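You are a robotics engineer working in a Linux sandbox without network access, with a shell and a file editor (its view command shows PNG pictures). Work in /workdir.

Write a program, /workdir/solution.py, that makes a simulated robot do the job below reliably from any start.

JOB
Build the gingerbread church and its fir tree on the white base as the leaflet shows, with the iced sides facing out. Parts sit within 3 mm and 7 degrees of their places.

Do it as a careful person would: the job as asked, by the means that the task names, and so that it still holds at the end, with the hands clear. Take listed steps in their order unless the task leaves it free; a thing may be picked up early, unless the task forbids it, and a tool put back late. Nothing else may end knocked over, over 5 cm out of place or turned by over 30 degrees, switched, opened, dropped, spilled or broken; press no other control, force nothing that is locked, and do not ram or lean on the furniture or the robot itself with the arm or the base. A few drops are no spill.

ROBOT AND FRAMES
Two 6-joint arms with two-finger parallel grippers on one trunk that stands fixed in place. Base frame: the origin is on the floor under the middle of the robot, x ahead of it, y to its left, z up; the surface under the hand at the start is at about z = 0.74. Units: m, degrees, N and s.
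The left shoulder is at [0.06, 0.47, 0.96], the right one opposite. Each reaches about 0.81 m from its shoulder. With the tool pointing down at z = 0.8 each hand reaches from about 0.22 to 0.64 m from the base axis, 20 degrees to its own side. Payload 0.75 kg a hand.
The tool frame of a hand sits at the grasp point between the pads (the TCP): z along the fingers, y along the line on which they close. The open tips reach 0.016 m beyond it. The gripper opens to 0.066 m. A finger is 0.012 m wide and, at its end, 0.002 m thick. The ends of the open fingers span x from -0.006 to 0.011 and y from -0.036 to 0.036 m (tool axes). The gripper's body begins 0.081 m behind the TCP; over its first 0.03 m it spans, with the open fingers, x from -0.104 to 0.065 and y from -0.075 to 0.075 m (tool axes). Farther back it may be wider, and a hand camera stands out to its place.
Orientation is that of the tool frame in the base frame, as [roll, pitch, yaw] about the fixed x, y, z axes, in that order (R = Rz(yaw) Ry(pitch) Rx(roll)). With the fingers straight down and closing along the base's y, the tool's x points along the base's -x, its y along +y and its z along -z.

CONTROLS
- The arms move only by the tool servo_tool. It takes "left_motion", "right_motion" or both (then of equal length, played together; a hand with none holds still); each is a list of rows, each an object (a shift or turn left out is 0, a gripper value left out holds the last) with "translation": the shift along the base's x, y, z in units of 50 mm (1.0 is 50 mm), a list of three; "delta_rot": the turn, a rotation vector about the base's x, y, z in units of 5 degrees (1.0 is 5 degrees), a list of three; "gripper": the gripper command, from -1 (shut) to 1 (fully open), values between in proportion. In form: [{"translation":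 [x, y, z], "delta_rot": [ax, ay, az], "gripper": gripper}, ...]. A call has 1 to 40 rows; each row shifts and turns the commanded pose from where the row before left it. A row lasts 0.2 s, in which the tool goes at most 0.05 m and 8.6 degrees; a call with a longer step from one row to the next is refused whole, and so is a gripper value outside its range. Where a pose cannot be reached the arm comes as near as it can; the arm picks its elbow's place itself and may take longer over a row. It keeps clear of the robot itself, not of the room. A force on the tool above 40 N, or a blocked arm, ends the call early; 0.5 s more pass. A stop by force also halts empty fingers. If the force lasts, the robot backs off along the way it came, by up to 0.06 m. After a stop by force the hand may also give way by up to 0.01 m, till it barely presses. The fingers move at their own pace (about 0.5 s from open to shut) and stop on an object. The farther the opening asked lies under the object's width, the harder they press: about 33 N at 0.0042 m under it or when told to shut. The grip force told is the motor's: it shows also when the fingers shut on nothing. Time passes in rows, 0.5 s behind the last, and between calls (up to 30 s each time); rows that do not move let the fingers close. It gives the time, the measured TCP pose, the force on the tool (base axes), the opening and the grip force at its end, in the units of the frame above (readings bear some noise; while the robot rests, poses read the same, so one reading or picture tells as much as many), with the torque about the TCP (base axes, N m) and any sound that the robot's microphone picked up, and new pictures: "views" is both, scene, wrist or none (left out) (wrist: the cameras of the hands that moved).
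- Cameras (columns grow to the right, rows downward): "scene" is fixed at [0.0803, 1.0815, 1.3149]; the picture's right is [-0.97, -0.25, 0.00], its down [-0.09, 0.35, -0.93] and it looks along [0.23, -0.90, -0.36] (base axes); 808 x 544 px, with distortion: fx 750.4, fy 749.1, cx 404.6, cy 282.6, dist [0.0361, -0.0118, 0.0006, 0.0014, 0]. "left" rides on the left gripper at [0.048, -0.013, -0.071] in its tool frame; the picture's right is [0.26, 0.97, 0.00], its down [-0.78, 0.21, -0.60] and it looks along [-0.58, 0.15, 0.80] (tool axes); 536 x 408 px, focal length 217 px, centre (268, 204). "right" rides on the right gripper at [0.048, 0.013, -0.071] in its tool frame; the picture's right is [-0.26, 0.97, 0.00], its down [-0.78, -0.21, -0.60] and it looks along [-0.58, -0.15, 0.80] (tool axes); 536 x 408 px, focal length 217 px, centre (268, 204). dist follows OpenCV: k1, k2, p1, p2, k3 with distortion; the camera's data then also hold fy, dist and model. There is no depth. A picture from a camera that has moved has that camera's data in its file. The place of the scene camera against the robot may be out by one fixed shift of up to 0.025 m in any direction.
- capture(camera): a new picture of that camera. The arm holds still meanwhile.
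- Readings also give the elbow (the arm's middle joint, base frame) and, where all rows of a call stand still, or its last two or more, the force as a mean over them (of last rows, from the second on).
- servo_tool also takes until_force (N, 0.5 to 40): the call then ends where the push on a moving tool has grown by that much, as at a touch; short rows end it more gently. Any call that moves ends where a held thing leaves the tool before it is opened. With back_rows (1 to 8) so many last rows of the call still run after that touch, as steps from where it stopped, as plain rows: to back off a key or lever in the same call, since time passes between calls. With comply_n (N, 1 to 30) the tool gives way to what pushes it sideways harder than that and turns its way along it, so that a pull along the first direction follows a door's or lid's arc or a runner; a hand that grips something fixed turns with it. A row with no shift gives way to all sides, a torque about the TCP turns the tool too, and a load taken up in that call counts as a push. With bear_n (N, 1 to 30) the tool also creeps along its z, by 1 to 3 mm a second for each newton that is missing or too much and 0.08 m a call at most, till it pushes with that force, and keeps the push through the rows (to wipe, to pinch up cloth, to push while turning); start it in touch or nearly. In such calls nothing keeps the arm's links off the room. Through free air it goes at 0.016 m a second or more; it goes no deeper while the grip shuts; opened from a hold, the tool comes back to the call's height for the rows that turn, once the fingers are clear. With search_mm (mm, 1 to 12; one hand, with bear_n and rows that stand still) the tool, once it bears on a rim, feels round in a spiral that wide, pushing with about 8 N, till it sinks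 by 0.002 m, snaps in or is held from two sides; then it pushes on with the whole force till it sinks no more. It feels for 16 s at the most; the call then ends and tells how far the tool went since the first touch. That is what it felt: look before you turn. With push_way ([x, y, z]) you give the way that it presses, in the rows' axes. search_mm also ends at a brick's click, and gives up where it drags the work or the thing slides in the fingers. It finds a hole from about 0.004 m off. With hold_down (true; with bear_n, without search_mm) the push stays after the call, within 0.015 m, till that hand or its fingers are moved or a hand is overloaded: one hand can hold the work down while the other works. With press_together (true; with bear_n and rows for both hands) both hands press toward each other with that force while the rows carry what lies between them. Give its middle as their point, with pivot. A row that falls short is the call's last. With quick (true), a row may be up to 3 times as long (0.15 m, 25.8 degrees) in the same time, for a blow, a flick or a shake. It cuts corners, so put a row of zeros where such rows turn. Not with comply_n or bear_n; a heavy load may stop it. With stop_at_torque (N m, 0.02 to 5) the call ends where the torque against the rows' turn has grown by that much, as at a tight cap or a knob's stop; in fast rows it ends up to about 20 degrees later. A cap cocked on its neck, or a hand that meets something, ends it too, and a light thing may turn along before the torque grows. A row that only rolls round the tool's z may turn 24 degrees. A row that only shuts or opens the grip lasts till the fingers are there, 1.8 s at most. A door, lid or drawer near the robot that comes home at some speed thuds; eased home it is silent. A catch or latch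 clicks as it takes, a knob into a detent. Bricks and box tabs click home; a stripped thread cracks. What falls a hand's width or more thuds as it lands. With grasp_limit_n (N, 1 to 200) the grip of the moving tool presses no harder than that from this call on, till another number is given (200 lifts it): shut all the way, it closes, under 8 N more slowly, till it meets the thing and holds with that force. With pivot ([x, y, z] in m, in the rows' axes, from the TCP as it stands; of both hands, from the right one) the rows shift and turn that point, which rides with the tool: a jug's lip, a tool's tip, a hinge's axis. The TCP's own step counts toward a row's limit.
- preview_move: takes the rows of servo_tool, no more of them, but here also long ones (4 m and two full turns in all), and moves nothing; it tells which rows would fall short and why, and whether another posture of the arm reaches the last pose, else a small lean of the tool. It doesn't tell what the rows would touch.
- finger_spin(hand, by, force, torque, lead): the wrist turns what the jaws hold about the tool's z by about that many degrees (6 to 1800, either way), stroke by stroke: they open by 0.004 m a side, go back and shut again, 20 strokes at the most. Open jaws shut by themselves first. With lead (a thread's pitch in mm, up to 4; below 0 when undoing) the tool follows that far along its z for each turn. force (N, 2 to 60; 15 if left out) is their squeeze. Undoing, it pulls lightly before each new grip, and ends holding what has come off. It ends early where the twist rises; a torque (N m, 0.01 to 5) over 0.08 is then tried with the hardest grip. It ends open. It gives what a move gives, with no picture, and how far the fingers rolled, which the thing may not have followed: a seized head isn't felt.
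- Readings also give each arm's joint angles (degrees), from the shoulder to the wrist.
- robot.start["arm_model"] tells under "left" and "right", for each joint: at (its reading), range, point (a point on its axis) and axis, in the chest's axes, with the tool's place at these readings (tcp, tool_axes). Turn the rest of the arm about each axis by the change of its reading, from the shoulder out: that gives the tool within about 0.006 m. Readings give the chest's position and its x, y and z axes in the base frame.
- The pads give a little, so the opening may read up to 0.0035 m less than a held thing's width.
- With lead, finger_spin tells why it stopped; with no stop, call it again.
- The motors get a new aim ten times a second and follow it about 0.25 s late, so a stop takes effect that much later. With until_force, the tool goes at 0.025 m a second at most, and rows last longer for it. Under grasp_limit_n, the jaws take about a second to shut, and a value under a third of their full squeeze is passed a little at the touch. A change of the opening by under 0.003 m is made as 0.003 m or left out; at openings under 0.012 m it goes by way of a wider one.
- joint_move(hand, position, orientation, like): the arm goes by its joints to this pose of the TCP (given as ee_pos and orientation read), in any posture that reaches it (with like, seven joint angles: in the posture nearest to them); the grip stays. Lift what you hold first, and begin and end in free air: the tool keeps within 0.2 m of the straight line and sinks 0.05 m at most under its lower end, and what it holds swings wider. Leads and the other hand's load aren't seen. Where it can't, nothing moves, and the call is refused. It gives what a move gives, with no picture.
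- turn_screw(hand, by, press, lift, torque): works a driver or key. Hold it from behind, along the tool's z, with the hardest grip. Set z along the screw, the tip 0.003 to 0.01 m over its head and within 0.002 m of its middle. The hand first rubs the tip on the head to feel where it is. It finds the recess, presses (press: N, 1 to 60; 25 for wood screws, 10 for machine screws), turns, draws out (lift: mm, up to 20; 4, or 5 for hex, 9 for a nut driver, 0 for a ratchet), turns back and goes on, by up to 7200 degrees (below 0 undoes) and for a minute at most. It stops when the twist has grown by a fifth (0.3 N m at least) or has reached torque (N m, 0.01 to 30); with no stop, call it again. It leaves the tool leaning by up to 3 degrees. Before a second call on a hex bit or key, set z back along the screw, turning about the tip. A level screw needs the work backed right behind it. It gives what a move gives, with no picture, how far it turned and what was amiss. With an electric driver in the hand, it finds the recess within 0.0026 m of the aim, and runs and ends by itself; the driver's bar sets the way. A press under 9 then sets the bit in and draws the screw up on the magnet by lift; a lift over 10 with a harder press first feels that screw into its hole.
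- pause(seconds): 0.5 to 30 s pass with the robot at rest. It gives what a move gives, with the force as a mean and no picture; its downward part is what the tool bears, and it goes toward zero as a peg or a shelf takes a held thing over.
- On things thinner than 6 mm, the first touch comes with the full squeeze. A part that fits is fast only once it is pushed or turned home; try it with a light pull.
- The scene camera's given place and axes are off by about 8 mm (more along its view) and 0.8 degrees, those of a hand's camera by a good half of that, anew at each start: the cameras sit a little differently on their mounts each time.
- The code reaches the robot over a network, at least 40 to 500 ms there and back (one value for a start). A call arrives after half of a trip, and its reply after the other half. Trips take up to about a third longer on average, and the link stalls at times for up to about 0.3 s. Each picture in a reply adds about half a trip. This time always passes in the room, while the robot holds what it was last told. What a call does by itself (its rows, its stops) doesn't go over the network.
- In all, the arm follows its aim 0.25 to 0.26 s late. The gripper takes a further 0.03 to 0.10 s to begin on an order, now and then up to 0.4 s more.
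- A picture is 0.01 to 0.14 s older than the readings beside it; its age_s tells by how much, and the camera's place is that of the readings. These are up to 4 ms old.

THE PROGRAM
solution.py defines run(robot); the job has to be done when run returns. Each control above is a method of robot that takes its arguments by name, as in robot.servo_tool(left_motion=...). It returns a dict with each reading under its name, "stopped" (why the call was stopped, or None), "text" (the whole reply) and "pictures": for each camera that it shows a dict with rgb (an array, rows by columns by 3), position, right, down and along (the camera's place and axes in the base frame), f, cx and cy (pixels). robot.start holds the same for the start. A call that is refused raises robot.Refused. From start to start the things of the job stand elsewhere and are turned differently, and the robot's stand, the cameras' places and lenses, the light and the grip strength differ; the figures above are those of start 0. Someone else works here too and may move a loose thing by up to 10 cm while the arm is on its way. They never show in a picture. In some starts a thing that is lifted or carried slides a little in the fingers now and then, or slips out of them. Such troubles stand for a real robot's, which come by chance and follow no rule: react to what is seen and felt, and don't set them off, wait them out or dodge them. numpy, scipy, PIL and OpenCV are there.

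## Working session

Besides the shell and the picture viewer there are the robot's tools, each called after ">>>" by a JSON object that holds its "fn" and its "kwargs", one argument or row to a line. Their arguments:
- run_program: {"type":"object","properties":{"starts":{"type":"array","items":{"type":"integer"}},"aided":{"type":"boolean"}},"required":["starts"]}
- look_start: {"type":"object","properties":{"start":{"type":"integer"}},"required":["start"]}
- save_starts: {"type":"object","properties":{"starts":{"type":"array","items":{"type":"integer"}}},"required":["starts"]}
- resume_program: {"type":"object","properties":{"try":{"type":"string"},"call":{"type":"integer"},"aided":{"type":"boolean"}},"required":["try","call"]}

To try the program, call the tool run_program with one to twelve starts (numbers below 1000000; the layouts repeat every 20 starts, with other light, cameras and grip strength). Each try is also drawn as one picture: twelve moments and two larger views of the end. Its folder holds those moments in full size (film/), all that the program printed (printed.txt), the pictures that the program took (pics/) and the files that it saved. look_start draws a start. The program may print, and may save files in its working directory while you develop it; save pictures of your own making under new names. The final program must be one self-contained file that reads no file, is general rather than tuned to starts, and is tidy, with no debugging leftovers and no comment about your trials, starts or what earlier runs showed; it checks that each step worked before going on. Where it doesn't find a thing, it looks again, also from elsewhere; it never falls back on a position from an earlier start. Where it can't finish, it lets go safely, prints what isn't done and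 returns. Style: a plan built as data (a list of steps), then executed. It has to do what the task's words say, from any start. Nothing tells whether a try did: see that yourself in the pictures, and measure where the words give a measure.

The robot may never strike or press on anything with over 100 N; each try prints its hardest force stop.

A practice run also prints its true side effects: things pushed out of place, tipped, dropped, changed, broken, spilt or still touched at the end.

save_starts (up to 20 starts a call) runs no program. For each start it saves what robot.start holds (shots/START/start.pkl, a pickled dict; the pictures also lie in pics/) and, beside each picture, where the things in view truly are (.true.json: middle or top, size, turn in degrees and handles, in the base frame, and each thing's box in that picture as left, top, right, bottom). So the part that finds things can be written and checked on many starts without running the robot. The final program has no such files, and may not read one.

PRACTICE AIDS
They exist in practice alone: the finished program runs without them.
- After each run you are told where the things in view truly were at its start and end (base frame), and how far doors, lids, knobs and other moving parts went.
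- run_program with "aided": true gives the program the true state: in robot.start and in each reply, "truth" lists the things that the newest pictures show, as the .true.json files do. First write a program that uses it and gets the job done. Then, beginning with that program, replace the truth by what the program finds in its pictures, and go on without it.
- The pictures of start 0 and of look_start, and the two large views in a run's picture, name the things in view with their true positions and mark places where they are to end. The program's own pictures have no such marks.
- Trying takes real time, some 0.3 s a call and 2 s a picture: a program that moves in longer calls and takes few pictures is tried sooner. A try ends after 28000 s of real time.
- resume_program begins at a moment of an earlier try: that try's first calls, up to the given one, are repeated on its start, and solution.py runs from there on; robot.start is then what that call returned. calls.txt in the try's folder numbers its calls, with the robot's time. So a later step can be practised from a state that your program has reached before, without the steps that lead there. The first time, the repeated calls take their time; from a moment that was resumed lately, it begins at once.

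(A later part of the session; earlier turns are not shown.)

```bash
cd /workdir && cat src/i_plan.py src/j_find.py
```

```text
from h_arm import *  # DEV

# ---------------------------------------------------------------- finding free ways and good grips

ROOM = 22.0  # kept around everything on the way
STAND_OFF = 40.0  # from here the open hand goes straight to its grip
LIFT = 28.0  # a part is drawn straight up this far
TALLEST = 130.0  # a part that is not yet found may reach this high anywhere
ROBOT_STAND = at(-18, 0, 632), (200, 1000, 200)


def box_balls(shape, frame):
    """Small balls along the edges of a shape's boxes."""
    points = []
    for middle, half in shape.boxes:
        grid = np.array(list(product(*[np.linspace(-1, 1, int(h / 9) + 2) if h > 5 else [0.0] for h in half])))
        points.append(middle + grid[np.abs(grid).max(1) == 1] * (half - 3))
    points = apply(frame, np.vstack(points))
    return np.c_[points, np.full(len(points), 4.5)]


def loaded_balls(arm, opening=None):
    """Balls for a hand and what it holds."""
    return np.vstack([hand_balls(opening or arm.opening), *([box_balls(arm.held.shape, arm.held.local)] if arm.held else [])])


def arm_balls(arm, q, balls):
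    """Middles and radii of the given balls of the hand and of balls along the forearm."""
    tool, points, _ = chain(arm.hand, q + arm.errors(q))
    forearm = points[:, 2:3] + np.linspace(0, 1, 7)[:, None] * (points[:, 3:4] - points[:, 2:3])
    return np.concatenate([apply(tool, balls[:, :3]), forearm], 1), np.r_[balls[:, 3], np.full(7, 38.0)]


class Obstacles:
    """The things and the robot's stand as boxes, a slope for the leaflet behind them, and the other arm."""

    def __init__(self, arm, without=(), other_at=None):
        self.arm, other = arm, arm.other
        self.boxes = [(thing.pose @ pose(middle), half) for thing in arm.world.things
                      if thing is not arm.held and thing not in without for middle, half in thing.shape.boxes]
        mat = arm.world.things[0].pose
        back = max([450] + [frame[0, 3] + np.abs(frame[0, :3]) @ half for frame, half in self.boxes[1:]])
        self.boxes.append((mat @ pose((back + 30, 0, 0), ry(-50 * DEG)) @ pose((200, 0, -100)), (200, 1000, 100)))
        self.boxes.append(ROBOT_STAND)
        if arm.world.missing:
            self.boxes.append((mat, (1000, 1000, TALLEST)))
        q = other.q[None] if other_at is None else other.joints_for(np.array(other_at))
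        middles, radii = arm_balls(other, q, hand_balls(other.opening))
        self.other = np.vstack(middles), np.tile(radii, len(q))

    def from_other(self, q, balls):
        """For each set of joint angles, how far the arm is from the other one (up to 40 mm)."""
        (middles, radii), (others, sizes) = arm_balls(self.arm, q, balls), self.other
        least = np.full(len(q), 40.0)
        near = (others.max(0) + 120 > middles.min(1)) & (others.min(0) - 120 < middles.max(1))
        for k in np.nonzero(near.all(1))[0]:
            least[k] = min(least[k], (cdist(middles[k], others) - radii[:, None] - sizes).min() - 10)
        return least

    def gaps(self, q, balls):
        """For each set of joint angles, how far the arm is from the nearest obstacle (up to 40 mm)."""
        middles, radii = arm_balls(self.arm, q, balls)
        least = self.from_other(q, balls)
        low, high = (middles - radii[:, None]).min(1) - 40, (middles + radii[:, None]).max(1) + 40
        for frame, half in self.boxes:
            reach = np.abs(frame[:3, :3]) @ half
            near = ((frame[:3, 3] + reach > low) & (frame[:3, 3] - reach < high)).all(1)
            if near.any():
                out = np.abs(apply(inv(frame), middles[near])) - half
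                apart = np.linalg.norm(np.maximum(out, 0), axis=-1) + np.minimum(out.max(-1), 0)
                least[near] = np.minimum(least[near], (apart - radii).min(1))
        return least

    def hidden(self, eyes, points):
        """For each place of a camera, the share of the points that it cannot see."""
        rays = eyes[:, None] - points
        rays /= np.linalg.norm(rays, axis=-1, keepdims=True)
        samples = (points + np.arange(10, 140, 7)[:, None, None, None] * rays).reshape(-1, 3)
        blocked = KDTree(self.other[0]).query(samples, distance_upper_bound=12)[0] < 12
        for frame, half in self.boxes:
            if norm(frame[:3, 3] - points.mean(0)) < 170 and max(half) < 200:
                blocked |= (np.abs(apply(inv(frame), samples)) < half).all(1)
        return blocked.reshape(-1, *rays.shape[:2]).any(0).mean(1)


def route(arm, goal, opening=None):
    """A path of joint angles to the goal that keeps the arm and its load clear of everything."""
    balls, obstacles, chance = loaded_balls(arm, opening), Obstacles(arm), np.random.default_rng(0)
    end_gaps = obstacles.gaps(np.array([arm.wanted, goal]), balls) - 1.5
    rise_and_fold = np.array([[0, -1, 0, 0, 1, 0], [0, -1, 1.6, 0, -0.6, 0]]) * DEG
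    paths = [[arm.wanted, goal]]
    for size in np.linspace(3, 45, 500):
        shares = np.abs(chance.normal(0, 0.12, (2, 1))) * [[1], [-1]] + [[0], [1]]
        vias = arm.wanted + shares * (goal - arm.wanted) + chance.uniform(0, size, (2, 2)) @ rise_and_fold
        vias = np.clip(vias + chance.normal(0, 0.12 * size * DEG, (2, 6)), LOWEST + 4 * DEG, HIGHEST - 4 * DEG)
        paths.append([arm.wanted, *vias, goal])
    best = (-np.inf, None)
    for path in paths:
        for shift, turn in ((60, 30), (12, 6)):
            q = between(path, shift, turn)
            tips = chain(arm.hand, np.vstack([arm.wanted, goal, q]))[0][:, :3, 3]
            needed = np.minimum(ROOM, (end_gaps + 0.25 * cdist(tips[2:], tips[:2])).min(1))
            spare = (obstacles.gaps(q, balls) - needed).min()
            if spare <= best[0]:
                break
        else:
            best = (spare, path[1:])
            if spare >= 0:
                break
    if best[0] < -8:
        raise Trouble(f"there is no free way for the {arm.hand} arm")
    return best[1]


def make_room(arm, q):
    """Parks the other arm if it is empty and in the way of these joint angles."""
    if not arm.other.held and Obstacles(arm).from_other(q, hand_balls(WIDEST)).min() < (40 if arm.held else 25):
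        park(arm.other)


def travel(arm, tool, opening=None, look=None):
    """Goes to a pose by a free way."""
    goal = arm.joints_for(tool)
    make_room(arm, between([arm.wanted, goal], 40, 20))
    arm.move(route(arm, goal, opening), opening, look)


def parking(arm):
    return pose(shoulder(arm.hand) + (190, 0, 80), DOWN)


def park(arm):
    if norm(gap(parking(arm), arm.pose)[:3]) > 40:
        arm.move(route(arm, arm.joints_for(parking(arm))))


def backed(tool, by=STAND_OFF):
    return tool @ pose((0, 0, -by))


def viewpoint(arm, points, towards, distance, other_at=None):
    """A free tool pose whose camera sees the points, as nearly as it can from one of the given directions."""
    lens, middle, towards = arm.view.lens, points.mean(0), np.array(towards, float)
    ray = lens.rays((lens.width / 2, 0.25 * lens.height))
    onto_ray = orthonormal([(1, 0, 0), np.cross(ray, (1, 0, 0)) / norm(ray), ray / norm(ray)]).T
    turns = rz(np.arange(0, 360, 20) * DEG)
    axes = (turns[:, None] @ ry(np.pi + np.arange(5, 96, 13) * DEG)).reshape(-1, 1, 3, 3)
    cameras = np.vstack([pose(middle - axes[..., 2] * (distance + farther), axes @ turns @ onto_ray)
                         for farther in (0, 35, 75, 125, 190)])
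    q = arm.joints_for(cameras @ inv(arm.camera.local))
    effort = np.where(leeway(q) > 5, 0.3 * np.abs(q - arm.q).max(-1) + 0.3 * cameras[..., 2, 1], np.inf)
    rolls = np.arange(len(q)), effort.argmin(1)
    cameras, q, costs = np.r_[[arm.camera.pose], cameras[rolls]], np.r_[[arm.q], q[rolls]], np.r_[-0.25, effort[rolls]]
    u, v = np.clip(lens.project(apply(inv(arm.camera.pose), points)), 0, (lens.width - 1, lens.height - 1)).astype(int).T
    costs[0] += 6 * np.mean(~shrunk(hand_mask(lens, arm.camera.local, arm.opening) == 0, 22)[v, u])
    sights = cameras[:, :3, 3] - middle
    costs += 2 * np.sqrt(2 * cdist(sights, towards, "cosine").min(1)) + np.abs(np.linalg.norm(sights, axis=1) - distance) / 70
    some = np.argsort(costs)[:min(200, np.isfinite(costs).sum())]
    obstacles = Obstacles(arm, [arm.other.held], other_at)
    some = some[obstacles.gaps(q[some], hand_balls(WIDEST)) > 28]
    if not len(some):
        return None
    return arm.tool_at(q[some[np.argmin(costs[some] + 4 * obstacles.hidden(cameras[some, :3, 3], points))]])


# tool: its pose in the part's frame; bite: how far under the width the fingers are told to close
Grip = namedtuple("Grip", "tool width opening bite flat cost")


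def grips_at(spots, yaws, tilts, width, opening, bite, flat=True):
    """Grips on spots (x, y, z, cost) of a part, closing along its y turned by a yaw, leaning sideways."""
    return [Grip(pose(spot[:3], rz(yaw * DEG) @ ry(tilt * DEG) @ DOWN) @ pose(-PAD), width, opening, bite, flat,
                 spot[3] + (tilt / 45) ** 2) for spot, yaw, tilt in product(spots, yaws, tilts)]


def plate_grips(*spots, bite=3.0):
    spots = {(x * sign, 0, z, cost) for x, z, cost in spots for sign in (-1, 1)}
    return grips_at(sorted(spots), (0, 180), range(-80, 81, 10), 8.0, 26.0, bite)


GRIPS = {
    GABLE: plate_grips((0, 78, 0), (20, 68, 0.6)),
    LONG_WALL: plate_grips((0, 52, 0), (10, 55, 0.5), (25, 55, 1.2), (44, 55, 2.5)),
    NARROW_WALL: plate_grips((0, 108, 0), (10, 116, 0.5), (8, 88, 0.4)),
    WIDE_WALL: plate_grips((0, 108, 0), (0, 117, 0.2), (7, 118, 0.4), (15, 116, 0.7), (14, 88, 0.7)),
    TREE_FOOT: plate_grips((0, 26, 0), (12, 40, 0.8)),
    SPIRE_FOOT: plate_grips((0, 23, 0), (10.5, 44, 0.8)),
    TREE_TOP: plate_grips((0, 55, 0), (0, 34, 0.5), bite=1.2),
    SPIRE_TOP: plate_grips((0, 64, 0), (0, 40, 0.5)),
    ROOF: grips_at([(0, 0, 17.5, 0)], range(0, 360, 15), range(-50, 51, 10), 20.0, 44.0, 3.0, flat=False),
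    STICK: grips_at([(x, 0, 3, abs(x) / 30) for x in (-20, 0, 20)], (0, 180), range(-50, 51, 10), 10.2, 28.0, 1.7),
    LID: grips_at([(0, 0, 12, 0)], (90, 270), range(-60, 61, 10), 58.0, WIDEST, 4.0),
}


def strain(arm, part, tools, openings):
    """How ill each row of tool poses suits the arm: infinite if out of reach or not free."""
    q, obstacles = arm.joints_for(tools), Obstacles(arm, [part], other_at=[parking(arm.other)])
    spare, costs = leeway(q).min(1), np.full(len(q), np.inf)
    smooth = np.abs(np.diff(q, axis=1)).max((1, 2)) < 70 * DEG
    for opening in set(openings):
        fit = (spare > 0) & smooth & np.equal(openings, opening)
        if fit.any():
            gaps = obstacles.gaps(q[fit].reshape(-1, 6), hand_balls(opening)).reshape(fit.sum(), -1).min(1)
            costs[fit] = np.where(gaps > 0.5, 3 * np.exp(-spare[fit] / 8) + 3 * np.exp(-np.abs(gaps) / 4), np.inf)
    return costs


def mistrust(arm, grips):
    """A cost for each grip that is like those with which the arm has failed."""
    return np.array([sum(1.5 * np.exp(-(norm(rotvec(grip.tool[:3, :3].T @ bad.tool[:3, :3])) / 0.4) ** 2)
                         for bad in arm.failed) for grip in grips])


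def slackened(grip):
    """The opening that lets go of a part."""
    return min(WIDEST, grip.width + 10)


def taking_costs(arm, part, places, grips):
    """For each grip, the cost of taking the part from a place; with one grip, for each of many places."""
    tools = places @ np.array([grip.tool for grip in grips])
    openings = np.broadcast_to([grip.opening for grip in grips], len(tools))
    return strain(arm, part, np.stack([backed(tools), tools, shifted(tools, UP * LIFT)], 1), openings)


def placing_costs(arm, part, ways, grips):
    """For each grip, the cost of the best of the ways into the place, and which that is."""
    tools = ways[:, None] @ np.array([grip.tool for grip in grips])[:, None]
    tools = np.concatenate([tools, backed(tools[:, :, -1:], 30)], 2)
    costs = np.array([strain(arm, part, some, [slackened(grip) for grip in grips]) for some in tools])
    return costs.min(0) + [grip.cost for grip in grips] + mistrust(arm, grips), costs.argmin(0)


# One arm takes the part with a grip and either goes one of the ways or leaves it to a taker at a meeting place.
Transfer = namedtuple("Transfer", "cost part arm grip way meeting taker second", defaults=[None] * 7)
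RELAY_COST = 2.5


def hands_apart(first, second):
    balls = [hand_balls(grip.opening) for grip in (first, second)]
    middles = [apply(grip.tool, own[:, :3]) for grip, own in zip((first, second), balls)]
    return (cdist(*middles) - 1.15 * (balls[0][:, 3:] + balls[1][:, 3])).min() > 5


def meeting_in_air(arm, taker, part, first, second):
    """The cost and the pose at which one hand best passes the part to the other."""
    tips = [apply(grip.tool, PAD) for grip in (first, second)]
    if first.tool[:3, 2] @ second.tool[:3, 2] > 0.6 or norm(tips[0] - tips[1]) < 14 or not hands_apart(first, second):
        return np.inf, None
    height = arm.world.things[0].pose[2, 3] + 235
    turns = (rz(np.arange(0, 360, 30) * DEG)[:, None] @ ry(np.arange(-90, 91, 30) * DEG)).reshape(-1, 3, 3)
    places = np.vstack([pose((x, y, height), turns) for x, y in product((220, 300), (-70, 0, 70))]) @ pose(-tips[1])
    q = [hand.joints_for(np.stack([places @ grip.tool, backed(places @ grip.tool)], 1))
         for hand, grip in ((arm, first), (taker, second))]
    costs = sum(3 * np.exp(-leeway(own).min(1) / 12) for own in q) + 0.3 * (1 - places[:, 2, 2])
    best = np.argmin(costs)
    return costs[best] + sum(taking_costs(hand, part, places[best], [grip])[0]
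                             for hand, grip in ((arm, first), (taker, second))), places[best]


def meeting_on_mat(arm, taker, part, first, second):
    """The cost and the pose of the best free spot to put the part down and take it anew."""
    mat, *others = arm.world.things
    reach = norm(part.shape.size[:2]) / 2
    taken = np.vstack([box_balls(thing.shape, thing.pose)[:, :2] for thing in others if thing is not part])
    spots = np.array(list(product(*[np.arange(a + 20, b - 20, 25) for a, b in zip(taken.min(0), taken.max(0))])))
    spots = spots[(Delaunay(taken).find_simplex(spots) >= 0) & (cdist(spots, taken).min(1) > reach + 12)]
    places = np.array([mat.pose @ at(x, y, 0, yaw) for x, y in spots for yaw in range(0, 360, 30)]).reshape(-1, 4, 4)
    spare = np.minimum(*[leeway(hand.joints_for(places @ grip.tool)) for hand, grip in ((arm, first), (taker, second))])
    places = places[np.argsort(-spare)[:12]]
    costs = sum(taking_costs(hand, part, places, [grip]) for hand, grip in ((arm, first), (taker, second)))
    return min(zip(costs, places), key=lambda option: option[0], default=(np.inf, None))


def best_transfer(arms, parts, ways):
    """The cheapest way to bring one of the parts to its place, directly or by a change of grip."""
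    best, starts = Transfer(np.inf), []
    for part, arm in product(parts, arms):
        if arm.held or arm.other.held:
            if arm.held is not part:
                continue
            grips, taking = [arm.grip._replace(tool=inv(part.local))], np.zeros(1)
        else:
            grips = GRIPS[part.shape]
            taking = taking_costs(arm, part, part.pose, grips) + mistrust(arm, grips)
        placing, way = placing_costs(arm, part, ways, grips)
        k = np.argmin(taking + placing)
        if taking[k] + placing[k] < best.cost:
            best = Transfer(taking[k] + placing[k], part, arm, grips[k], way[k])
        starts.append((part, arm, grips, taking + [0.4 * min(grip.cost, 4) for grip in grips]))
    for (part, arm, grips, taking), taker in product(starts, arms):
        meet = meeting_in_air if part.shape.stand else meeting_on_mat
        if taking.min() + RELAY_COST > best.cost or (taker is arm and part.shape.stand):
            continue
        seconds = GRIPS[part.shape]
        costs = RELAY_COST + taking[:, None] + placing_costs(taker, part, ways, seconds)[0]
        tried = 0
        for i, j in zip(*np.unravel_index(np.argsort(costs, None), costs.shape)):
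            if costs[i, j] >= best.cost or tried > 12:
                break
            cost, meeting = meet(arm, taker, part, grips[i], seconds[j])
            tried += meeting is not None
            if costs[i, j] + cost < best.cost:
                best = Transfer(costs[i, j] + cost, part, arm, grips[i], None, meeting, taker, seconds[j])
    if best.cost == np.inf:
        raise Trouble(f"no arm can bring the {parts[0].name} to its place")
    return best
from i_plan import *  # DEV

# ---------------------------------------------------------------- finding the things
# Pictures are laid over each other as a map of where the mat is covered; each patch is then tried for what it is.

SURE = 0.42  # the share of its edges by which a thing counts as found
CELL = 2.5
GROUND = np.dstack(np.meshgrid(np.arange(150, 800, CELL), np.arange(-800, 800, CELL)))

Shot = namedtuple("Shot", "arm q view")
Sighting = namedtuple("Sighting", "merit share thing place camera")


def camera_of(shot):
    return shot.arm.tool_at(shot.q) @ shot.arm.camera.local


def bare_mat(view):
    """The pixels that show the mat."""
    hues, own = hue(cv2.GaussianBlur(view.rgb.astype(np.float32), (5, 5), 0)), hue(np.array(TEAL))
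    for _ in range(3):
        own = np.median(np.vstack([own, hues[(np.linalg.norm(hues - own, axis=2) < 0.2) & ~view.hidden]]), 0)
    return np.linalg.norm(hues - own, axis=2) < 0.17


def cover_map(shots, level):
    """The ground from above: 1 where the pictures show a thing just over the mat, -1 for the mat, 0 if unseen."""
    votes, points = 0, np.dstack([GROUND, np.full(GROUND.shape[:2], level + TAB)])
    for shot in shots:
        near = apply(inv(camera_of(shot)), points)
        image = np.dstack([1 - 2 * bare_mat(shot.view), np.ones_like(shot.view.hidden)]) * ~shot.view.hidden[..., None]
        laid = cv2.remap(image.astype(np.float32), shot.view.lens.project(near).astype(np.float32), None, cv2.INTER_LINEAR)
        votes = votes + laid * (300 / np.linalg.norm(near, axis=2, keepdims=True)) ** 4
    return (votes[..., 0] / (votes[..., 1] + 0.02)).astype(np.float32)


def footprint(shape, place, origin, size):
    """The cells of a map with this origin and size that a shape covers."""
    cells = np.zeros(size, np.uint8)
    for middle, half in shape.boxes:
        corners = apply(place, middle + half * list(product((-1, 1), repeat=3)))[:, :2]
        cv2.fillConvexPoly(cells, cv2.convexHull(np.rint((corners - origin) / CELL).astype(np.int32)), 1)
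    return cells


def likeness(cover, shape):
    """For each cell, how well the shape's footprint fits there (up to 2), and at which yaw."""
    half, yaws, scores = int(norm(shape.size[:2]) / 2 / CELL) + 10, np.arange(0, 180, 6), []
    for yaw in yaws:
        inside = np.max([footprint(own, at(0, 0, 0, yaw), -half * CELL, (2 * half + 1,) * 2)
                         for own in (shape, shape.stand) if own], 0)
        around = cv2.dilate(inside, np.ones((9, 9), np.uint8)) - inside
        scores.append(cv2.filter2D(cover, -1, inside / inside.sum() - around / around.sum(), borderType=cv2.BORDER_CONSTANT))
    return np.max(scores, 0), yaws[np.argmax(scores, 0)]


def set_out(thing, place, doubt):
    """Enters a thing, with its stand, as found at a place on the mat."""
    world, shape = thing.world, thing.shape
    parent = world.things[0]
    if shape.stand:
        parent = world.add(shape.stand, parent, inv(parent.pose) @ place, doubt)
        doubt = spread((0.4, 0.3, 0.1), (0.7, 0.1, 0.5))
    thing.put(parent, place @ at(0, 0, shape.raised), doubt)
    world.things.append(thing)
    world.missing.remove(thing)


def sighting(thing, place, shots, play):
    """Tries a thing at a place on the pictures that would show most of it, with this play in the cameras' poses."""
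    trial = World()
    mat = trial.add(MAT, None, thing.world.things[0].pose, spread(0.1, 0.01))
    trial.missing.append(Thing(trial, thing.shape, mat, place, spread(1, 1)))
    set_out(trial.missing[0], place, spread((6, 6, 0.1), (0.1, 0.1, 10)))

    def shown(shot):
        drawing = Drawing(shot.view.lens.scaled(0.25), camera_of(shot), [(t.mesh, t.pose) for t in trial.things], 1)
        return (drawing.owner > 0) & (cv2.resize(shot.view.hidden.astype(np.uint8), drawing.owner.shape[::-1]) == 0)

    found, due, camera = 0.0, 40.0, None
    for shot in sorted(shots, key=lambda shot: -shown(shot).sum())[:3]:
        if shown(shot).sum() > 20:
            camera = Frame(trial, None, camera_of(shot), play)
            view = shot.view.cropped(4 * np.argwhere(shown(shot)), 48)
            trial.fit(view, camera, WIDE if thing.shape is not BASE else WIDER[:2] + WIDER)
            found += sum(t.match * t.edges for t in trial.things)
            due += sum(t.edges for t in trial.things)
    return Sighting(found - 0.35 * due, found / due, thing, trial.things[1].pose, camera and camera.pose)


def sightings(sought, shots, play):
    """Yields for each unexplained patch, the likeliest first, what explains it best; sought may shrink meanwhile."""
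    mat = sought[0].world.things[0]
    cover = cover_map(shots, mat.pose[2, 3])
    maps = {shape: likeness(cover, shape) for shape in {thing.shape for thing in sought}}
    settled = np.zeros(cover.shape, np.uint8)
    while sought:
        for thing in mat.world.things[1:]:
            if thing.parent is mat and thing not in sought:
                settled |= footprint(thing.shape, thing.pose, GROUND[0, 0], cover.shape)
        best = np.max([maps[thing.shape][0] for thing in sought], 0) * (1 - settled)
        if best.max() < 0.6:
            return
        patch = np.linalg.norm(GROUND - GROUND.reshape(-1, 2)[best.argmax()], axis=2) < 20
        options = []
        for shape, thing in {thing.shape: thing for thing in sought}.items():
            scores, yaws = (layer[patch] for layer in maps[shape])
            k = scores.argmax()
            turns = (0, 90) if shape is LID else (0, 180) if shape.sided else (0,)
            if scores[k] > 0.75 * best.max():
                options += [sighting(thing, mat.pose @ at(*GROUND[patch][k], 0, yaws[k] + turn), shots, play)
                            for turn in turns]
        settled |= patch
        note("patch", GROUND[patch].mean(0), float(best.max()), *[(o.thing.name, int(o.merit), o.share) for o in sorted(options, key=lambda o: -o.merit)[:3]])  # DEV
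        seen = max(options, key=lambda option: option.merit)
        turned = sighting(seen.thing, seen.place @ at(0, 0, 0, 180), shots, play)
        yield max(seen, turned, key=lambda option: option.merit)


def glance(arm, spot, toward, distance):
    """Takes a picture of a spot on the mat from a given side, if the arm can."""
    tool = viewpoint(arm, apply(arm.world.things[0].pose, [(*spot, 20)]), [toward], distance, [parking(arm.other)])
    if tool is None:
        return []
    travel(arm, tool, WIDEST, look=True)
    return [Shot(arm, arm.q, arm.view)]


def sight_base(arm, base):
    """Looks for the base with one hand's camera; its known shape tells how far that arm is out."""
    world, side = arm.world, SIDE[arm.hand]
    for spot in (None, (450, 0), (400, 120 * side), (520, 60 * side), (400, 350 * side), (300, 0), (450, -150 * side)):
        shots = glance(arm, spot, (-0.3, 0.3 * side, 1), 330) if spot else [Shot(arm, arm.q, arm.view)]
        for seen in islice(sightings([base], shots, spread(10, 4)), 3 * len(shots)):
            if seen.share > 0.7:
                if base in world.missing:
                    set_out(base, seen.place, spread((60, 60, 0.1), (0.05, 0.05, 15)))
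                for doubt in (spread(15, 3), spread(4, 1)):
                    world.pin(base, arm.camera, *[inv(seen.camera) @ seen.place] * 2, doubt)
                arm.study()
                return shots
    raise Trouble(f"the {arm.hand} hand's camera does not find the base")


def stations(shots, level):
    """Spots spread evenly over the mat as far as these pictures show it."""
    bare = cv2.erode((cover_map(shots, level) < -0.3).astype(np.uint8), np.ones((7, 7), np.uint8))
    low, high = np.percentile(GROUND[bare > 0], (0.5, 99.5), axis=0)
    xs, ys = (np.linspace(a, b, 2 * int((b - a) / 230) + 3)[1::2] for a, b in zip(low, high))
    return [(x, y) for k, y in enumerate(ys) for x in xs[::(-1) ** k]]


def search(arms, spots):
    """Looks at these spots, from one side after another, until nothing is missing."""
    world, shots = arms[0].world, []
    for x, y, distance in ((-0.45, 0.1, 240), (0.1, 0.6, 220), (-0.9, -0.3, 220)):
        if not (world.missing and spots):
            break
        for spot in spots:
            arm = max(arms, key=lambda arm: SIDE[arm.hand] * spot[1])
            shots += glance(arm, spot, (x, y * SIDE[arm.hand], 1), distance)
        for seen in islice(sightings(world.missing, shots, spread(3, 0.6)), 8 * len(shots)):
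            if seen.share > SURE:
                set_out(seen.thing, seen.place, spread((3, 3, 0.1), (0.1, 0.1, 2)))
        for arm, q, view in shots[-len(spots):]:
            now, arm.q = arm.q, q
            world.explain(view, arm)
            arm.q = now
    return shots


def take_stock(arms, shapes):
    """Finds the base and one part for each of the shapes."""
    world = arms[0].world
    mat = world.add(MAT, None, at(0, 0, 748), spread((0.01, 0.01, 4), 0.02))
    world.missing += [Thing(world, shape, mat, np.eye(4), spread(1, 1)) for shape in (BASE, *shapes)]
    base, shots = world.missing[0], []
    for arm in arms:
        arm.camera.put(arm, arm.pose @ seat_of_camera(arm.hand, arm.view.lens, arm.view.rgb, arm.opening), spread(1, 0.4))
    for arm in arms:
        arm.look()
        shots += sight_base(arm, base)
    base.placed = True
    for _ in range(2):
        world.spots = stations(shots, mat.pose[2, 3])
        shots += search(arms, world.spots)
```

```bash
cd /workdir && cat src/k_skills.py src/l_main.py dev/harness.py dev/s.sh dev/ed.py dev/v.py dev/z.py dev/ev.py dev/ev2.py dev/common.py dev/fake.py
```

```text
from j_find import *  # DEV

# ---------------------------------------------------------------- taking, passing on and placing

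# shape: what is placed; anchor: the shape that it goes on; place: its pose on that; turns: yaws that do equally well;
# ways: rows of poses (against the place) that it may come in by; rim: the height at which it would sit if it missed its socket
Step = namedtuple("Step", "shape anchor place turns ways rim")


def check_seen(thing):
    if thing.area > 150 and thing.alike < (0.45 if thing.match > 0.15 else 0.8):
        raise Lost(thing, "is not where it was")


def squeezed(part, arm):
    """The part as it looks in the grip: a little thinner between the fingers."""
    axis, middle = inv(part.local)[:3, 1], part.shape.middle
    thinner = np.eye(3) - (0.02 + 0.0006 * arm.squeeze) * np.outer(axis, axis)
    return Mesh(moved(part.shape.mesh.faces, pose(middle, thinner) @ pose(-middle)))


def shut(arm, part, grip):
    """Closes on the part no harder than it takes, and ties the part to the hand."""
    bite = grip.bite
    for _ in range(4):
        arm.move(opening=grip.width - bite, rest=3)
        note("shut", bite, arm.opening, arm.squeeze)  # DEV
        if arm.squeeze > 3.2 * grip.bite - 0.1 * grip.width:
            break
        bite += 0.5
        arm.move(opening=slackened(grip), rest=2)
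    else:
        raise Lost(part, "was not between the fingers")
    hold = inv(part.pose) @ arm.pose @ pose(PAD)
    part.attach(arm)
    part.unsettle(spread((0.3, 1.0, 0.3), (2.0, 0.7, 1.5)), hold)
    square = 0.8 if grip.flat else 50
    arm.world.pin(part, arm, pose(PAD), inv(grip.tool), spread((50, 0.3, 50), (square, 50, square)))
    arm.held, part.mesh = part, squeezed(part, arm)


def grasp(arm, part, grip):
    arm.grip = grip
    travel(arm, backed(part.pose @ grip.tool), grip.opening, look=part)
    check_seen(part)
    arm.move(arm.straight(backed(part.pose @ grip.tool, 30), backed(part.pose @ grip.tool, 1)), look=part, pace=0.4)
    check_seen(part)
    note("grasp", gap(arm.pose, part.pose @ grip.tool))  # DEV
    arm.settle(part.pose @ grip.tool, 1.5)
    shut(arm, part, grip)


def pick(arm, part, grip):
    make_room(arm, arm.joints_for(shifted(part.pose @ grip.tool, [0 * UP, LIFT * UP])))
    grasp(arm, part, grip)
    arm.move(arm.straight(shifted(arm.pose, UP * LIFT)), pace=0.2, look=True)


def let_go(arm, parent=None):
    """Opens the hand and draws it back; the part stays with the parent, or with the other hand."""
    part, arm.held = arm.held, None
    if parent:
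        part.attach(parent)
        part.mesh = part.shape.mesh
        part.unsettle(spread(1.5, 2.5), pose(part.shape.boxes[0, 0]))
    if norm(arm.wanted - arm.q) > 0.1 * DEG:
        arm.move([arm.q], touching=True)
    arm.move(opening=slackened(arm.grip), rest=2)
    arm.move(arm.straight(backed(arm.pose)), pace=0.4, look=parent and part)


def lead(arm, places, **how):
    """Moves the held part straight through these poses."""
    arm.move(arm.straight(*[place @ inv(arm.held.local) for place in places]), **how)


def hover(arm, home, height, aside=(0, 0)):
    """Brings the held part to rest at a height over its place."""
    for _ in range(4):
        lead(arm, [home() @ at(*aside, height)], pace=0.08)
        off = (inv(home()) @ arm.held.pose)[:3, 3] - (*aside, height)
        note("hover", height, off, arm.force)  # DEV
        if norm(off[:2]) < 1.6 and abs(off[2]) < 2:
            return


def feel_in(arm, home, rim, eyes):
    """Lowers the held part in short presses; where it lands on the rim, lifts it and aims anew."""
    part, chance = arm.held, np.random.default_rng(0)
    firm = 6.5 + 0.9 * arm.grip.bite  # newtons felt plus millimetres of lag that mean it goes no deeper

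    def height():
        return (inv(home()) @ part.pose)[2, 3]

    top = rim
    for misses in range(24):
        aside = chance.uniform(-1, 1, 2) * min(0.1 * misses, 1.5)
        hover(arm, home, top + 3, aside)
        aim = top - 3.5
        while True:
            lead(arm, [home() @ at(*aside, aim)], pace=0.06, touching=True)
            note("peck", misses, aside, untwist(inv(home()) @ part.pose), aim, arm.force, arm.squeeze)  # DEV
            if arm.force[2] + height() - aim > firm or height() - aim > 7 or height() < 0.5:
                break
            aim = min(aim - 1.5, max(height() - (3.5 if height() > rim - 5 else 7), -2.5))
        arm.world.jostle()
        if height() < max(rim - 4, 3.5) or misses % 3 == 1:
            eyes[-1].look(part)
            note("seen", untwist(inv(home()) @ part.pose))  # DEV
            if height() < 2 + 0.3 * min(misses, 0.8 * rim):
                return
        top = height()
    raise Trouble(f"the {part.name} does not go into its place")


def pass_on(move):
    """Leaves the part to the taker, from hand to hand or by way of the mat."""
    arm, part, mat = move.arm, move.part, move.arm.world.things[0]
    if part.shape.stand:
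        travel(arm, move.meeting @ inv(part.local), look=True)
        grasp(move.taker, part, move.second)
        let_go(arm)
        park(arm)
    else:
        travel(arm, move.meeting @ at(0, 0, LIFT) @ inv(part.local), look=True)
        lead(arm, [move.meeting @ at(0, 0, 4)], pace=0.3)
        feel_in(arm, lambda: move.meeting, 4, [arm])
        let_go(arm, mat)
        pick(move.taker, part, move.second)


def misplacement(part, home):
    """How far the middle of a part is from where it belongs, in millimetres and degrees."""
    off = inv(home) @ part.pose
    middle = part.shape.middle
    turn = rotvec(off[:3, :3]) * ([0, 1, 1] if part.shape is STICK else 1)
    return norm(apply(off, middle) - middle), norm(turn) / DEG


def line_up(arm, target):
    """Holds a part that has no socket still where it is to be let go."""
    for attempt in range(4):
        off = max(misplacement(arm.held, target()))
        note("line", untwist(inv(target()) @ arm.held.pose))  # DEV
        if off < 0.8 + 0.2 * attempt:
            return
        arm.settle(target() @ inv(arm.held.local), 0.8)
        arm.look()


def watch(arm, part, stops):
    """Has the free arm look from the side at a part that the other will lead through these poses."""
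    outline = box_balls(part.shape, stops[-2])[:, :3]
    lower = outline[outline[:, 2] < outline[:, 2].min() + 50]
    sides = [stops[-1][:3, :3] @ (0.55 * x, y, 0) + 0.65 * UP for x, y in product((-1, 1), repeat=2)]
    tool = viewpoint(arm, lower[::len(lower) // 14 + 1], sides, 150,
                     [*(stops @ inv(part.local)), backed(stops[-1] @ inv(part.local))])
    if tool is None:
        park(arm)
        return []
    if norm(gap(tool, arm.pose)) > 1:
        travel(arm, tool, WIDEST)
    return [arm]


def place(arm, step, anchor, yaw, way):
    part, turn = arm.held, at(0, 0, 0, yaw)

    def home():
        return anchor.pose @ step.place @ turn

    first, *way = [inv(turn) @ stop @ turn for stop in way]
    travel(arm, home() @ first @ inv(part.local), look=part)
    eyes = [arm] + watch(arm.other, part, home() @ [first, *way, np.eye(4)])
    lead(arm, home() @ [first, way[0]], pace=0.35)
    eyes[-1].look(part)
    check_seen(anchor)
    if way[1:]:
        lead(arm, home() @ way[1:], pace=0.3, look=part)
    note("above", untwist(inv(home()) @ part.pose))  # DEV
    if step.rim:
        feel_in(arm, lambda: home() @ pose(rotation=way[-1][:3, :3]), step.rim, eyes)
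    else:
        line_up(arm, lambda: home() @ way[-1])
    let_go(arm, anchor)
    if max(misplacement(part, home())) > 1.5:
        eyes[-1].look(part)
    note("PLACED", part.name, untwist(inv(home()) @ part.pose), misplacement(part, home()))  # DEV
    check_seen(part)
    shift, angle = misplacement(part, home())
    if shift > (3.5 if step.rim else 2.0) + 0.2 * len(arm.failed) or angle > 6:
        raise Trouble(f"the {part.name} sits {shift:.0f} mm and {angle:.0f} degrees off")
    if step.rim:
        arm.world.pin(part, anchor, step.place, step.place @ turn, spread((0.5, 0.5, 0.2), (0.7, 0.3, 1)))
    part.placed = step


def ways_of(step, anchor):
    return np.array([anchor.pose @ step.place @ np.array(way + [np.eye(4)] * bool(step.rim)) @ at(0, 0, 0, yaw)
                     for yaw, way in product(step.turns, step.ways)])


def carry_out(step, arms):
    """Fetches a part for the step and places it."""
    things = arms[0].world.things
    anchor = next(thing for thing in things if thing.shape is step.anchor)
    parts = [thing for thing in things if thing.shape is step.shape and not thing.placed]
    parts = [part for part in parts if part.parent is anchor] or parts
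    for _ in range(4):
        move = best_transfer(arms, parts, ways_of(step, anchor))
        note("transfer", move)  # DEV
        if not move.arm.held:
            pick(move.arm, move.part, move.grip)
        if move.meeting is None:
            return place(move.arm, step, anchor, *list(product(step.turns, step.ways))[move.way])
        pass_on(move)
    raise Trouble(f"no grip suits the {step.shape.name}")


def withdraw(arm):
    """Gets a hand that is close to something clear: straight up with a part, straight back without."""
    if Obstacles(arm).gaps(arm.q[None], loaded_balls(arm))[0] < 8:
        arm.move(arm.straight(shifted(arm.pose, UP * LIFT) if arm.held else backed(arm.pose)), pace=0.3, look=True)


def recover(arms, trouble):
    """Gets the hands clear after a mishap and finds what has gone missing."""
    world, lost = arms[0].world, getattr(trouble, "thing", None)
    for arm in arms:
        arm.failed += [arm.grip] if arm.grip else []
        if arm.held and arm.squeeze < 1.5:
            arm.held = None
        if arm.held and arm.held.parent is not arm:
            let_go(arm)
    for arm in sorted(arms, key=lambda arm: arm.held is not None):
        with suppress(Trouble):
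            withdraw(arm)
    spots = []
    if lost in world.things and not any(arm.held is lost for arm in arms):
        spots, lost.mesh, lost.placed = [lost.pose[:2, 3]], lost.shape.mesh, lost.shape is BASE
        world.things.remove(lost)
        world.missing.append(lost)
    for where in (spots, world.spots):
        search([arm for arm in arms if not arm.held], where)
from k_skills import *  # DEV

# ---------------------------------------------------------------- the plan, in the leaflet's order

PITCH = 35.6 * DEG  # of the roofs
ONE_WAY, BOTH_WAYS = (0,), (0, 180)
INTO_SLOT = [[at(0, 0, 42), at(0, 0, 20)]]
BETWEEN_GABLES = [[at(0, 0, 82, yaw), at(0, 0, 26, yaw), at(0, 0, 20)] for yaw in (-25, 25)]
AGAINST_TOWER = [[at(0, -22, 45), pose((0, -4, 20), rx(1.2 * DEG))]]

PLAN = [
    Step(GABLE, BASE, at(NAVE - 61, 0, FLOOR, -90), ONE_WAY, INTO_SLOT, TAB),
    Step(GABLE, BASE, at(NAVE + 61, 0, FLOOR, 90), ONE_WAY, INTO_SLOT, TAB),
    Step(LONG_WALL, BASE, at(NAVE, 41, FLOOR, 180), ONE_WAY, BETWEEN_GABLES, TAB),
    Step(LONG_WALL, BASE, at(NAVE, -41, FLOOR, 0), ONE_WAY, BETWEEN_GABLES, TAB),
    Step(NARROW_WALL, BASE, at(TOWER + 23, 0, FLOOR, 90), ONE_WAY, [[at(0, 15, 42), at(0, 0, 20)]], TAB),
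    Step(NARROW_WALL, BASE, at(TOWER - 23, 0, FLOOR, -90), ONE_WAY, INTO_SLOT, TAB),
    Step(WIDE_WALL, BASE, at(TOWER, 26, FLOOR, 180), ONE_WAY, AGAINST_TOWER, TAB),
    Step(WIDE_WALL, BASE, at(TOWER, -26, FLOOR, 0), ONE_WAY, AGAINST_TOWER, TAB),
    *[Step(ROOF, BASE, at(NAVE, 0, 0, yaw) @ pose((0, -28, 90), rx(PITCH)), BOTH_WAYS,
           [[at(0, 0, 35), at(0, 2, 13), at(0, 1.2, 1.5)]], 0) for yaw in (180, 0)],
    Step(STICK, BASE, at(NAVE, 0, 116.2), BOTH_WAYS, [[at(8, 0, 35), at(2, 0, 16), at(0, 0, 6)]], 0),
    Step(LID, BASE, at(TOWER, 0, 126), BOTH_WAYS, [[at(0, 0, 35), at(0, 0, 15)]], 7),
    Step(TREE_FOOT, BASE, at(*TREE, FLOOR, 90), BOTH_WAYS, INTO_SLOT, TAB),
    Step(SPIRE_FOOT, LID, at(0, 0, 7.5, 90), BOTH_WAYS, [[at(0, 0, 35), at(0, 0, 16)]], 7.5),
    Step(TREE_TOP, TREE_FOOT, at(0, 0, TAB, 90), BOTH_WAYS, [[at(0, 0, 70), at(0, 0, 48)]], 20),
    Step(SPIRE_TOP, SPIRE_FOOT, at(0, 0, 7.5, 90), BOTH_WAYS, [[at(0, 0, 75), at(0, 0, 55)]], 23),
]
ATTEMPTS = 6  # at any one step


def unfinished(world):
    return [step for step in PLAN if not any(thing.placed is step for thing in world.things)]


def build(arms):
    """Works through the plan; after a mishap it gets clear, finds what was lost and tries the step again."""
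    world, mishaps = arms[0].world, []
    take_stock(arms, [step.shape for step in PLAN])
    while unfinished(world):
        HOOK[2](arms, mishaps)  # DEV
        try:
            if mishaps:
                recover(arms, mishaps[-1])
            if world.missing:
                raise Trouble(f"the {world.missing[0].name} is nowhere to be seen")
            carry_out(unfinished(world)[0], arms)
            mishaps, arms[0].failed, arms[1].failed = [], [], []
        except Trouble as trouble:
            note("TROUBLE", trouble)  # DEV
            mishaps.append(trouble)
            if len(mishaps) == ATTEMPTS:
                raise


def run(robot):
    world = World()
    arms = [Arm(robot, world, hand) for hand in SIDE]
    arms[1].other, arms[0].other = arms
    try:
        build(arms)
    except (Trouble, robot.Refused) as trouble:
        print(f"Stopped: {trouble}. Not in place:", ", ".join(step.shape.name for step in unfinished(world)))
    for arm in arms:
        with suppress(Trouble):
            withdraw(arm)
            park(arm)
from common import *
from l_main import *
import l_main,a_geom,e_shapes,h_arm,traceback,copyreg,glob
SHAPES=[s for s in vars(e_shapes).values() if isinstance(s,Shape)]; SHAPES+=[s.stand for s in SHAPES if s.stand]
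def shape_no(k): return SHAPES[k]
copyreg.pickle(Shape,lambda s:(shape_no,(SHAPES.index(s),)))
def fmt(x):
    if isinstance(x,Transfer):
        g=lambda g:g and '%s t%.0f'%(np.round(apply(g.tool,PAD)),np.arccos(-g.tool[2,2])/DEG)
        return '%.1f %s %s %s'%(x.cost,x.part.name,x.arm.hand,g(x.grip))+('' if x.meeting is None else ' -> %s %s at %s'%(x.taker.hand,g(x.second),np.round(x.meeting[:3,3])))
    if isinstance(x,np.ndarray): return e6(x) if x.shape==(6,) else str(np.round(x,1))
    if isinstance(x,tuple): return ' '.join(map(fmt,x))
    return '%.2f'%x if isinstance(x,float) else str(x)
class Counted:
    def __init__(s,robot): s.r,s.n,s.start,s.last,s.Refused=robot,0,robot.start,robot.start,getattr(robot,'Refused',KeyError)
    def __getattr__(s,k):
        f=getattr(s.r,k)
        def g(**kw): s.n+=1; s.last=f(**kw); return s.last
        return g
class Log:
    def __init__(s,robot):
        s.robot,s.k,s.out,s.t0=robot,0,open('out.txt','w',buffering=1),time.time(); HOOK[0]=s.p; HOOK[1]=s.m; s.mv=open('moves.pkl','wb',buffering=0); os.makedirs('L',exist_ok=True)
        study=Arm.study
        def logged(a,*x): study(a,*x); s.shot(a,*x)
        Arm.study=logged
    def p(s,*a): print(s.robot.n,*map(fmt,a),file=s.out)
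    def m(s,a,n,pace,touching): pickle.dump((s.robot.n,a.hand,n,pace,touching,a.wanted,a.q,a.aim,a.lead,0,a.force,a.reply['time']),s.mv)
    def shot(s,a,near=None):
        w=a.world; near=near or a.held or min([t for t in w.things if t.shape in GRIPS] or w.things,key=lambda t:norm(apply(t.pose,t.shape.boxes[-1,0])-apply(a.pose,(0,0,30))))
        pickle.dump(dict(hand=a.hand,view=a.view,cam=a.camera.pose,things=[(t.shape,t.pose) for t in w.things],q=a.q,opening=a.opening,truth=a.reply.get('truth'),focus=w.things.index(near) if near in w.things else 0,n=s.robot.n),open('L/%03d.pkl'%s.k,'wb'))
        s.p('#%d'%s.k,a.hand[0],'t%.0f/%.0f'%(a.reply['time'],time.time()-s.t0),near.name,near.edges,near.match,int(near.area),float(near.alike),'|',*w.said); s.k+=1
    def save(s,arms,i):
        for a in arms: a.robot=None
        pickle.dump((arms,i,s.robot.n),open('state%02d.pkl'%i,'wb'))
        for a in arms: a.robot=s.robot
def go(robot,resume=None,last=16):
    robot=Counted(robot); log=Log(robot)
    def step(arms,mishaps):
        w=arms[0].world; i=[s is unfinished(w)[0] for s in PLAN].index(True)
        if not mishaps: log.save(arms,i); log.p('STEP',i,PLAN[i].shape.name)
        if i>=last or (last==0 and w.missing): raise SystemExit
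    HOOK[2]=step
    try:
        if resume:
            arms,first,robot.n=pickle.load(open(resume,'rb')); it=iter(arms)
            for a in arms: a.robot=robot
            l_main.World=lambda:arms[0].world; l_main.Arm=lambda *a:next(it); l_main.take_stock=lambda *a:0
        l_main.run(robot)
    except SystemExit: pass
    except Exception: traceback.print_exc(file=log.out)
for d in /workdir/runs/$1_*; do echo $d; grep -E "PLACED|TROUBLE|STOP|Error|transfer.*->|EVENT" $d/out.txt | cut -c1-170; tail -2 $d/out.txt; done
def sub(f,*pairs):
    f='/workdir/'+f; s=open(f).read()
    for a,b in zip(pairs[::2],pairs[1::2]):
        assert s.count(a)==1,(f,a,s.count(a)); s=s.replace(a,b)
    open(f,'w').write(s)
def cut(f,a,b,new):
    f='/workdir/'+f; s=open(f).read(); assert s.count(a)==1,(f,a,s.count(a)); i=s.index(a); j=len(s) if b is None else s.index(b,i+1)
    open(f,'w').write(s[:i]+new+s[j:])
"""v.py RUN [-3] ids: overlays of logged looks"""
from harness import *
def load(run,i): return pickle.load(open(glob.glob(f'/workdir/runs/{run}')[0]+'/L/%03d.pkl'%i,'rb'))
class T:
    def __init__(s,sh,p): s.shape,s.pose=sh,p
if __name__=='__main__':
    a=sys.argv[2:]; three='-3' in a; ims=[]; run=sys.argv[1]
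    for i in a:
        if i=='-3': continue
        if '_' in i: run=i; continue
        r=load(run,int(i)); v=r['view']; B=[(s.mesh,p) for s,p in r['things']]
        if three:
            d=Drawing(v.lens,r['cam'],B,3); m=Matches(v.rgb,v.hidden,v.lens,r['cam'],B,2,1,3,6000)
            im=v.rgb.copy(); good=(m.score>.62)&(np.abs(m.miss)<.6); p=np.rint(m.seen).astype(int); im[p[:,1],p[:,0]]=np.where(good[:,None],[0,255,0],np.where((m.score>.62)[:,None],[255,255,0],[255,0,255]))
            ims+=[v.rgb,d.rgb.astype(np.uint8),im]
        else: ims.append(overlay(v,r['cam'],[T(*t) for t in r['things']]))
    mont(ims,cols=3)
"""z.py RUN id name ...: zoomed 3-panel"""
from v import *
ims=[]
for run,i,name in zip(*[iter(sys.argv[1:])]*3):
    r=load(run,int(i)); v=r['view']; B=[(s.mesh,p) for s,p in r['things']]; k=[i for i,(s,p) in enumerate(r['things']) if name in s.name]
    d=Drawing(v.lens,r['cam'],B,3); m=Matches(v.rgb,v.hidden,v.lens,r['cam'],B,2,1,3,6000)
    k=max(k,key=lambda j:((d.owner==j)&~v.hidden).sum()); ys,xs=np.nonzero((d.owner==k)&~v.hidden); c=np.array([xs.min()+xs.max(),ys.min()+ys.max()])/2; h=max(np.ptp(xs),np.ptp(ys))/2+12; z=220/h
    M=np.array([[z,0,220-z*c[0]],[0,z,220-z*c[1]]]); W=lambda a:cv2.warpAffine(a,M,(440,440),flags=cv2.INTER_CUBIC)
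    im=v.rgb.copy(); im[v.hidden]//=3; im=W(im); good=(m.score>.62)&(np.abs(m.miss)<.6)
    for p,g,s in zip(m.seen*z+M[:,2],good,m.score): cv2.circle(im,tuple(np.rint(p).astype(int).tolist()),1,(0,255,0) if g else (255,255,0) if s>.62 else (255,0,255),-1)
    ims+=[W(v.rgb),W(d.rgb.astype(np.uint8)),im]
mont(ims,cols=3)
"""ev.py RUN name [first last]: estimate minus truth, against the base, per look"""
from v import *
def centre(sh):
    t=sh.mesh.tails; c=(t.min(0)+t.max(0))/2
    if sh.stand: c[1]=0
    return c
def errs(run,i,name):
    r=load(run,i); s=int(glob.glob(f'/workdir/runs/{run}')[0].split('start')[-1]); o=OFF[s%20]; Bt=at(460+o[0],-50+o[1],750,-90)
    B=[p for sh,p in r['things'] if sh is BASE][0]; out=[]
    for t in r['truth'] or []:
        if name not in t['name']: continue
        c=apply(inv(Bt),np.array(t['centre'])*1000)
        e=min([apply(inv(B)@p,centre(sh))-c for sh,p in r['things'] if sh.name in t['name']],key=norm)
        out.append((c,e,t.get('yaw'),t.get('tilt')))
    return r,out
if __name__=='__main__':
    run,name=sys.argv[1:3]
    for i in range(int(sys.argv[3]),int(sys.argv[4])+1):
        r,out=errs(run,i,name); print(i,r['hand'][0],*['| true %s err %s yaw %s tilt %s'%(np.round(c,1),np.round(e,1),y,t) for c,e,y,t in out])
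"""ev2.py RUN: error of the focus part at each look"""
from ev import *
import re
run=sys.argv[1]; a,b=(map(int,sys.argv[2:4]) if len(sys.argv)>2 else (0,999))
for l in open(glob.glob(f'/workdir/runs/{run}')[0]+'/out.txt'):
    if 'STEP' in l: print('\n'+l.split('STEP')[1].strip(),end=': ')
    if ' shut' in l: print('G',end=' ')
    if (m:=re.search(r'#(\d+) (.) \S+ ([a-z ]+) (\d+) (\S+)',l)) and a<=int(m[1])<=b:
        r,out=errs(run,int(m[1]),m[3]); B=[p for sh,p in r['things'] if sh is BASE][0]
        if out:
            f=r.get('focus'); tip=apply(inv(B)@r['things'][f][1],centre(r['things'][f][0])) if f else apply(inv(B)@r['cam'],(0,0,130))
            c,e,_,_=min(out,key=lambda o:norm(o[0]-tip)); print('%s%s[%.1f %.1f %.1f]'%(m[1],m[2],*e),end=' ')
print()
import sys; sys.path[:0]=['/workdir/src','/workdir/dev']
import os; os.environ['OPENBLAS_NUM_THREADS']='1'
from g_world import *
import pickle,time,json
from mont import mont
np.set_printoptions(precision=2,suppress=True,linewidth=200)
OFF={s:np.array(o+(0,))*50. for s,o in enumerate([(0,0),(-1,2),(0,2),(0,-1),(0,2),(1,1),(0,2),(0,2),(0,0),(0,0),(0,0),(0,2),(0,3),(1,-1),(-1,0),(0,0),(-1,1),(0,2),(-1,1),(1,1)])}
LAY=[(GABLE,530,-270),(GABLE,530,-415),(LONG_WALL,440,-285),(LONG_WALL,440,-425),(NARROW_WALL,530,340),(NARROW_WALL,530,255),(WIDE_WALL,530,165),(WIDE_WALL,425,325),(SPIRE_FOOT,425,170),(SPIRE_TOP,425,245),(TREE_FOOT,315,210),(TREE_TOP,315,310),(ROOF,300,-150),(ROOF,300,40),(STICK,295,-380)]
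def lidof(s):
    t=[t for c in ['scene','right'] for t in json.load(open(f'/workdir/shots/{s}/pics/000_{c}.true.json'))['things'] if 'lid' in t['name']][0]
    return at(t['centre'][0]*1000,t['centre'][1]*1000,0,t['yaw'])
def furnish(w,off,lid):
    flat=spread((1.5,1.5,.1),(.1,.1,1.5))
    w.mat=w.add(MAT,None,at(0,0,750),spread((.01,.01,3),.02))
    w.base=w.add(BASE,w.mat,at(460+off[0],-50+off[1],0,-90),flat)
    for sh,x,y in LAY:
        T=at(x+off[0],y+off[1],0,-90)
        if sh.stand: w.add(sh,w.add(sh.stand,w.mat,T,flat),at(0,0,sh.raised),spread((.4,.3,.1),(.7,.1,.5)))
        else: w.add(sh,w.mat,T,flat)
    w.add(LID,w.mat,lid,flat)
def overlay(view,cam,things,k=1,hid=True):
    fa,_,col,own=render(view.lens.scaled(k),cam,[(t.shape.mesh,t.pose) for t in things]); im=cv2.resize(view.rgb,fa.shape[::-1],interpolation=cv2.INTER_CUBIC)
    o=own[fa]; e=(o!=np.roll(o,1,0))|(o!=np.roll(o,1,1))
    if hid: e&=cv2.resize(view.hidden.astype(np.uint8),fa.shape[::-1])==0
    im[e]=(im[e]*.3+np.array([255,0,255])*.7).astype(np.uint8); return im
def e6(v): return '[%s | %s]'%(' '.join('%.2f'%x for x in v[:3]),' '.join('%.2f'%(x/DEG) for x in v[3:]))
from common import *
from i_plan import *
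import kin
class Fake:
    """ideal robot without pictures' content: smoke tests only"""
    def __init__(s,start):
        s.start=pickle.load(open(f'/workdir/shots/{start}/start.pkl','rb')); s.start['truth']=[t for c in ['scene','right','left'] for t in json.load(open(f'/workdir/shots/{start}/pics/000_{c}.true.json'))['things']]
        s.T={h:kin.tread(s.start,h) for h in SIDE}; s.g={h:.066 for h in SIDE}; s.t=0; s.n=0
    def capture(s,camera): return s.servo_tool('wrist',**{camera+'_motion':[]})
    def servo_tool(s,views='none',**k):
        r=dict(s.start); r['pictures']={}; s.n+=1
        for h in SIDE:
            for row in k.get(h+'_motion',[]):
                s.T[h]=pose(s.T[h][:3,3]+np.array(row.get('translation',[0,0,0]))*.05,rot(np.array(row.get('delta_rot',[0,0,0.]))*5*DEG)@s.T[h][:3,:3]); s.t+=.2
                if 'gripper' in row: s.g[h]=max(.008,(row['gripper']+1)*.033)
            r[h+'_ee_pos']=s.T[h][:3,3]; r[h+'_orientation']=Rotation.from_matrix(s.T[h][:3,:3]).as_euler('xyz',degrees=True); r[h+'_grip_width']=s.g[h]
            if views=='wrist' and h+'_motion' in k:
                C=s.T[h]@kin.MOUNT[h]; r['pictures'][h]=dict(s.start['pictures'][h],position=C[:3,3],right=C[:3,0],down=C[:3,1],along=C[:3,2],rgb=np.full((408,536,3),120,np.uint8))
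        s.t+=.7; r['time']=s.t; r['text']=''; r['stopped']=None
        return r
if __name__=='__main__':
    sys.path.insert(0,'/workdir'); import solution
    os.makedirs('/tmp/fk',exist_ok=True); os.chdir('/tmp/fk'); f=Fake(int(sys.argv[1])); t=time.time(); solution.run(f); print(f.n,f.t,time.time()-t)
```

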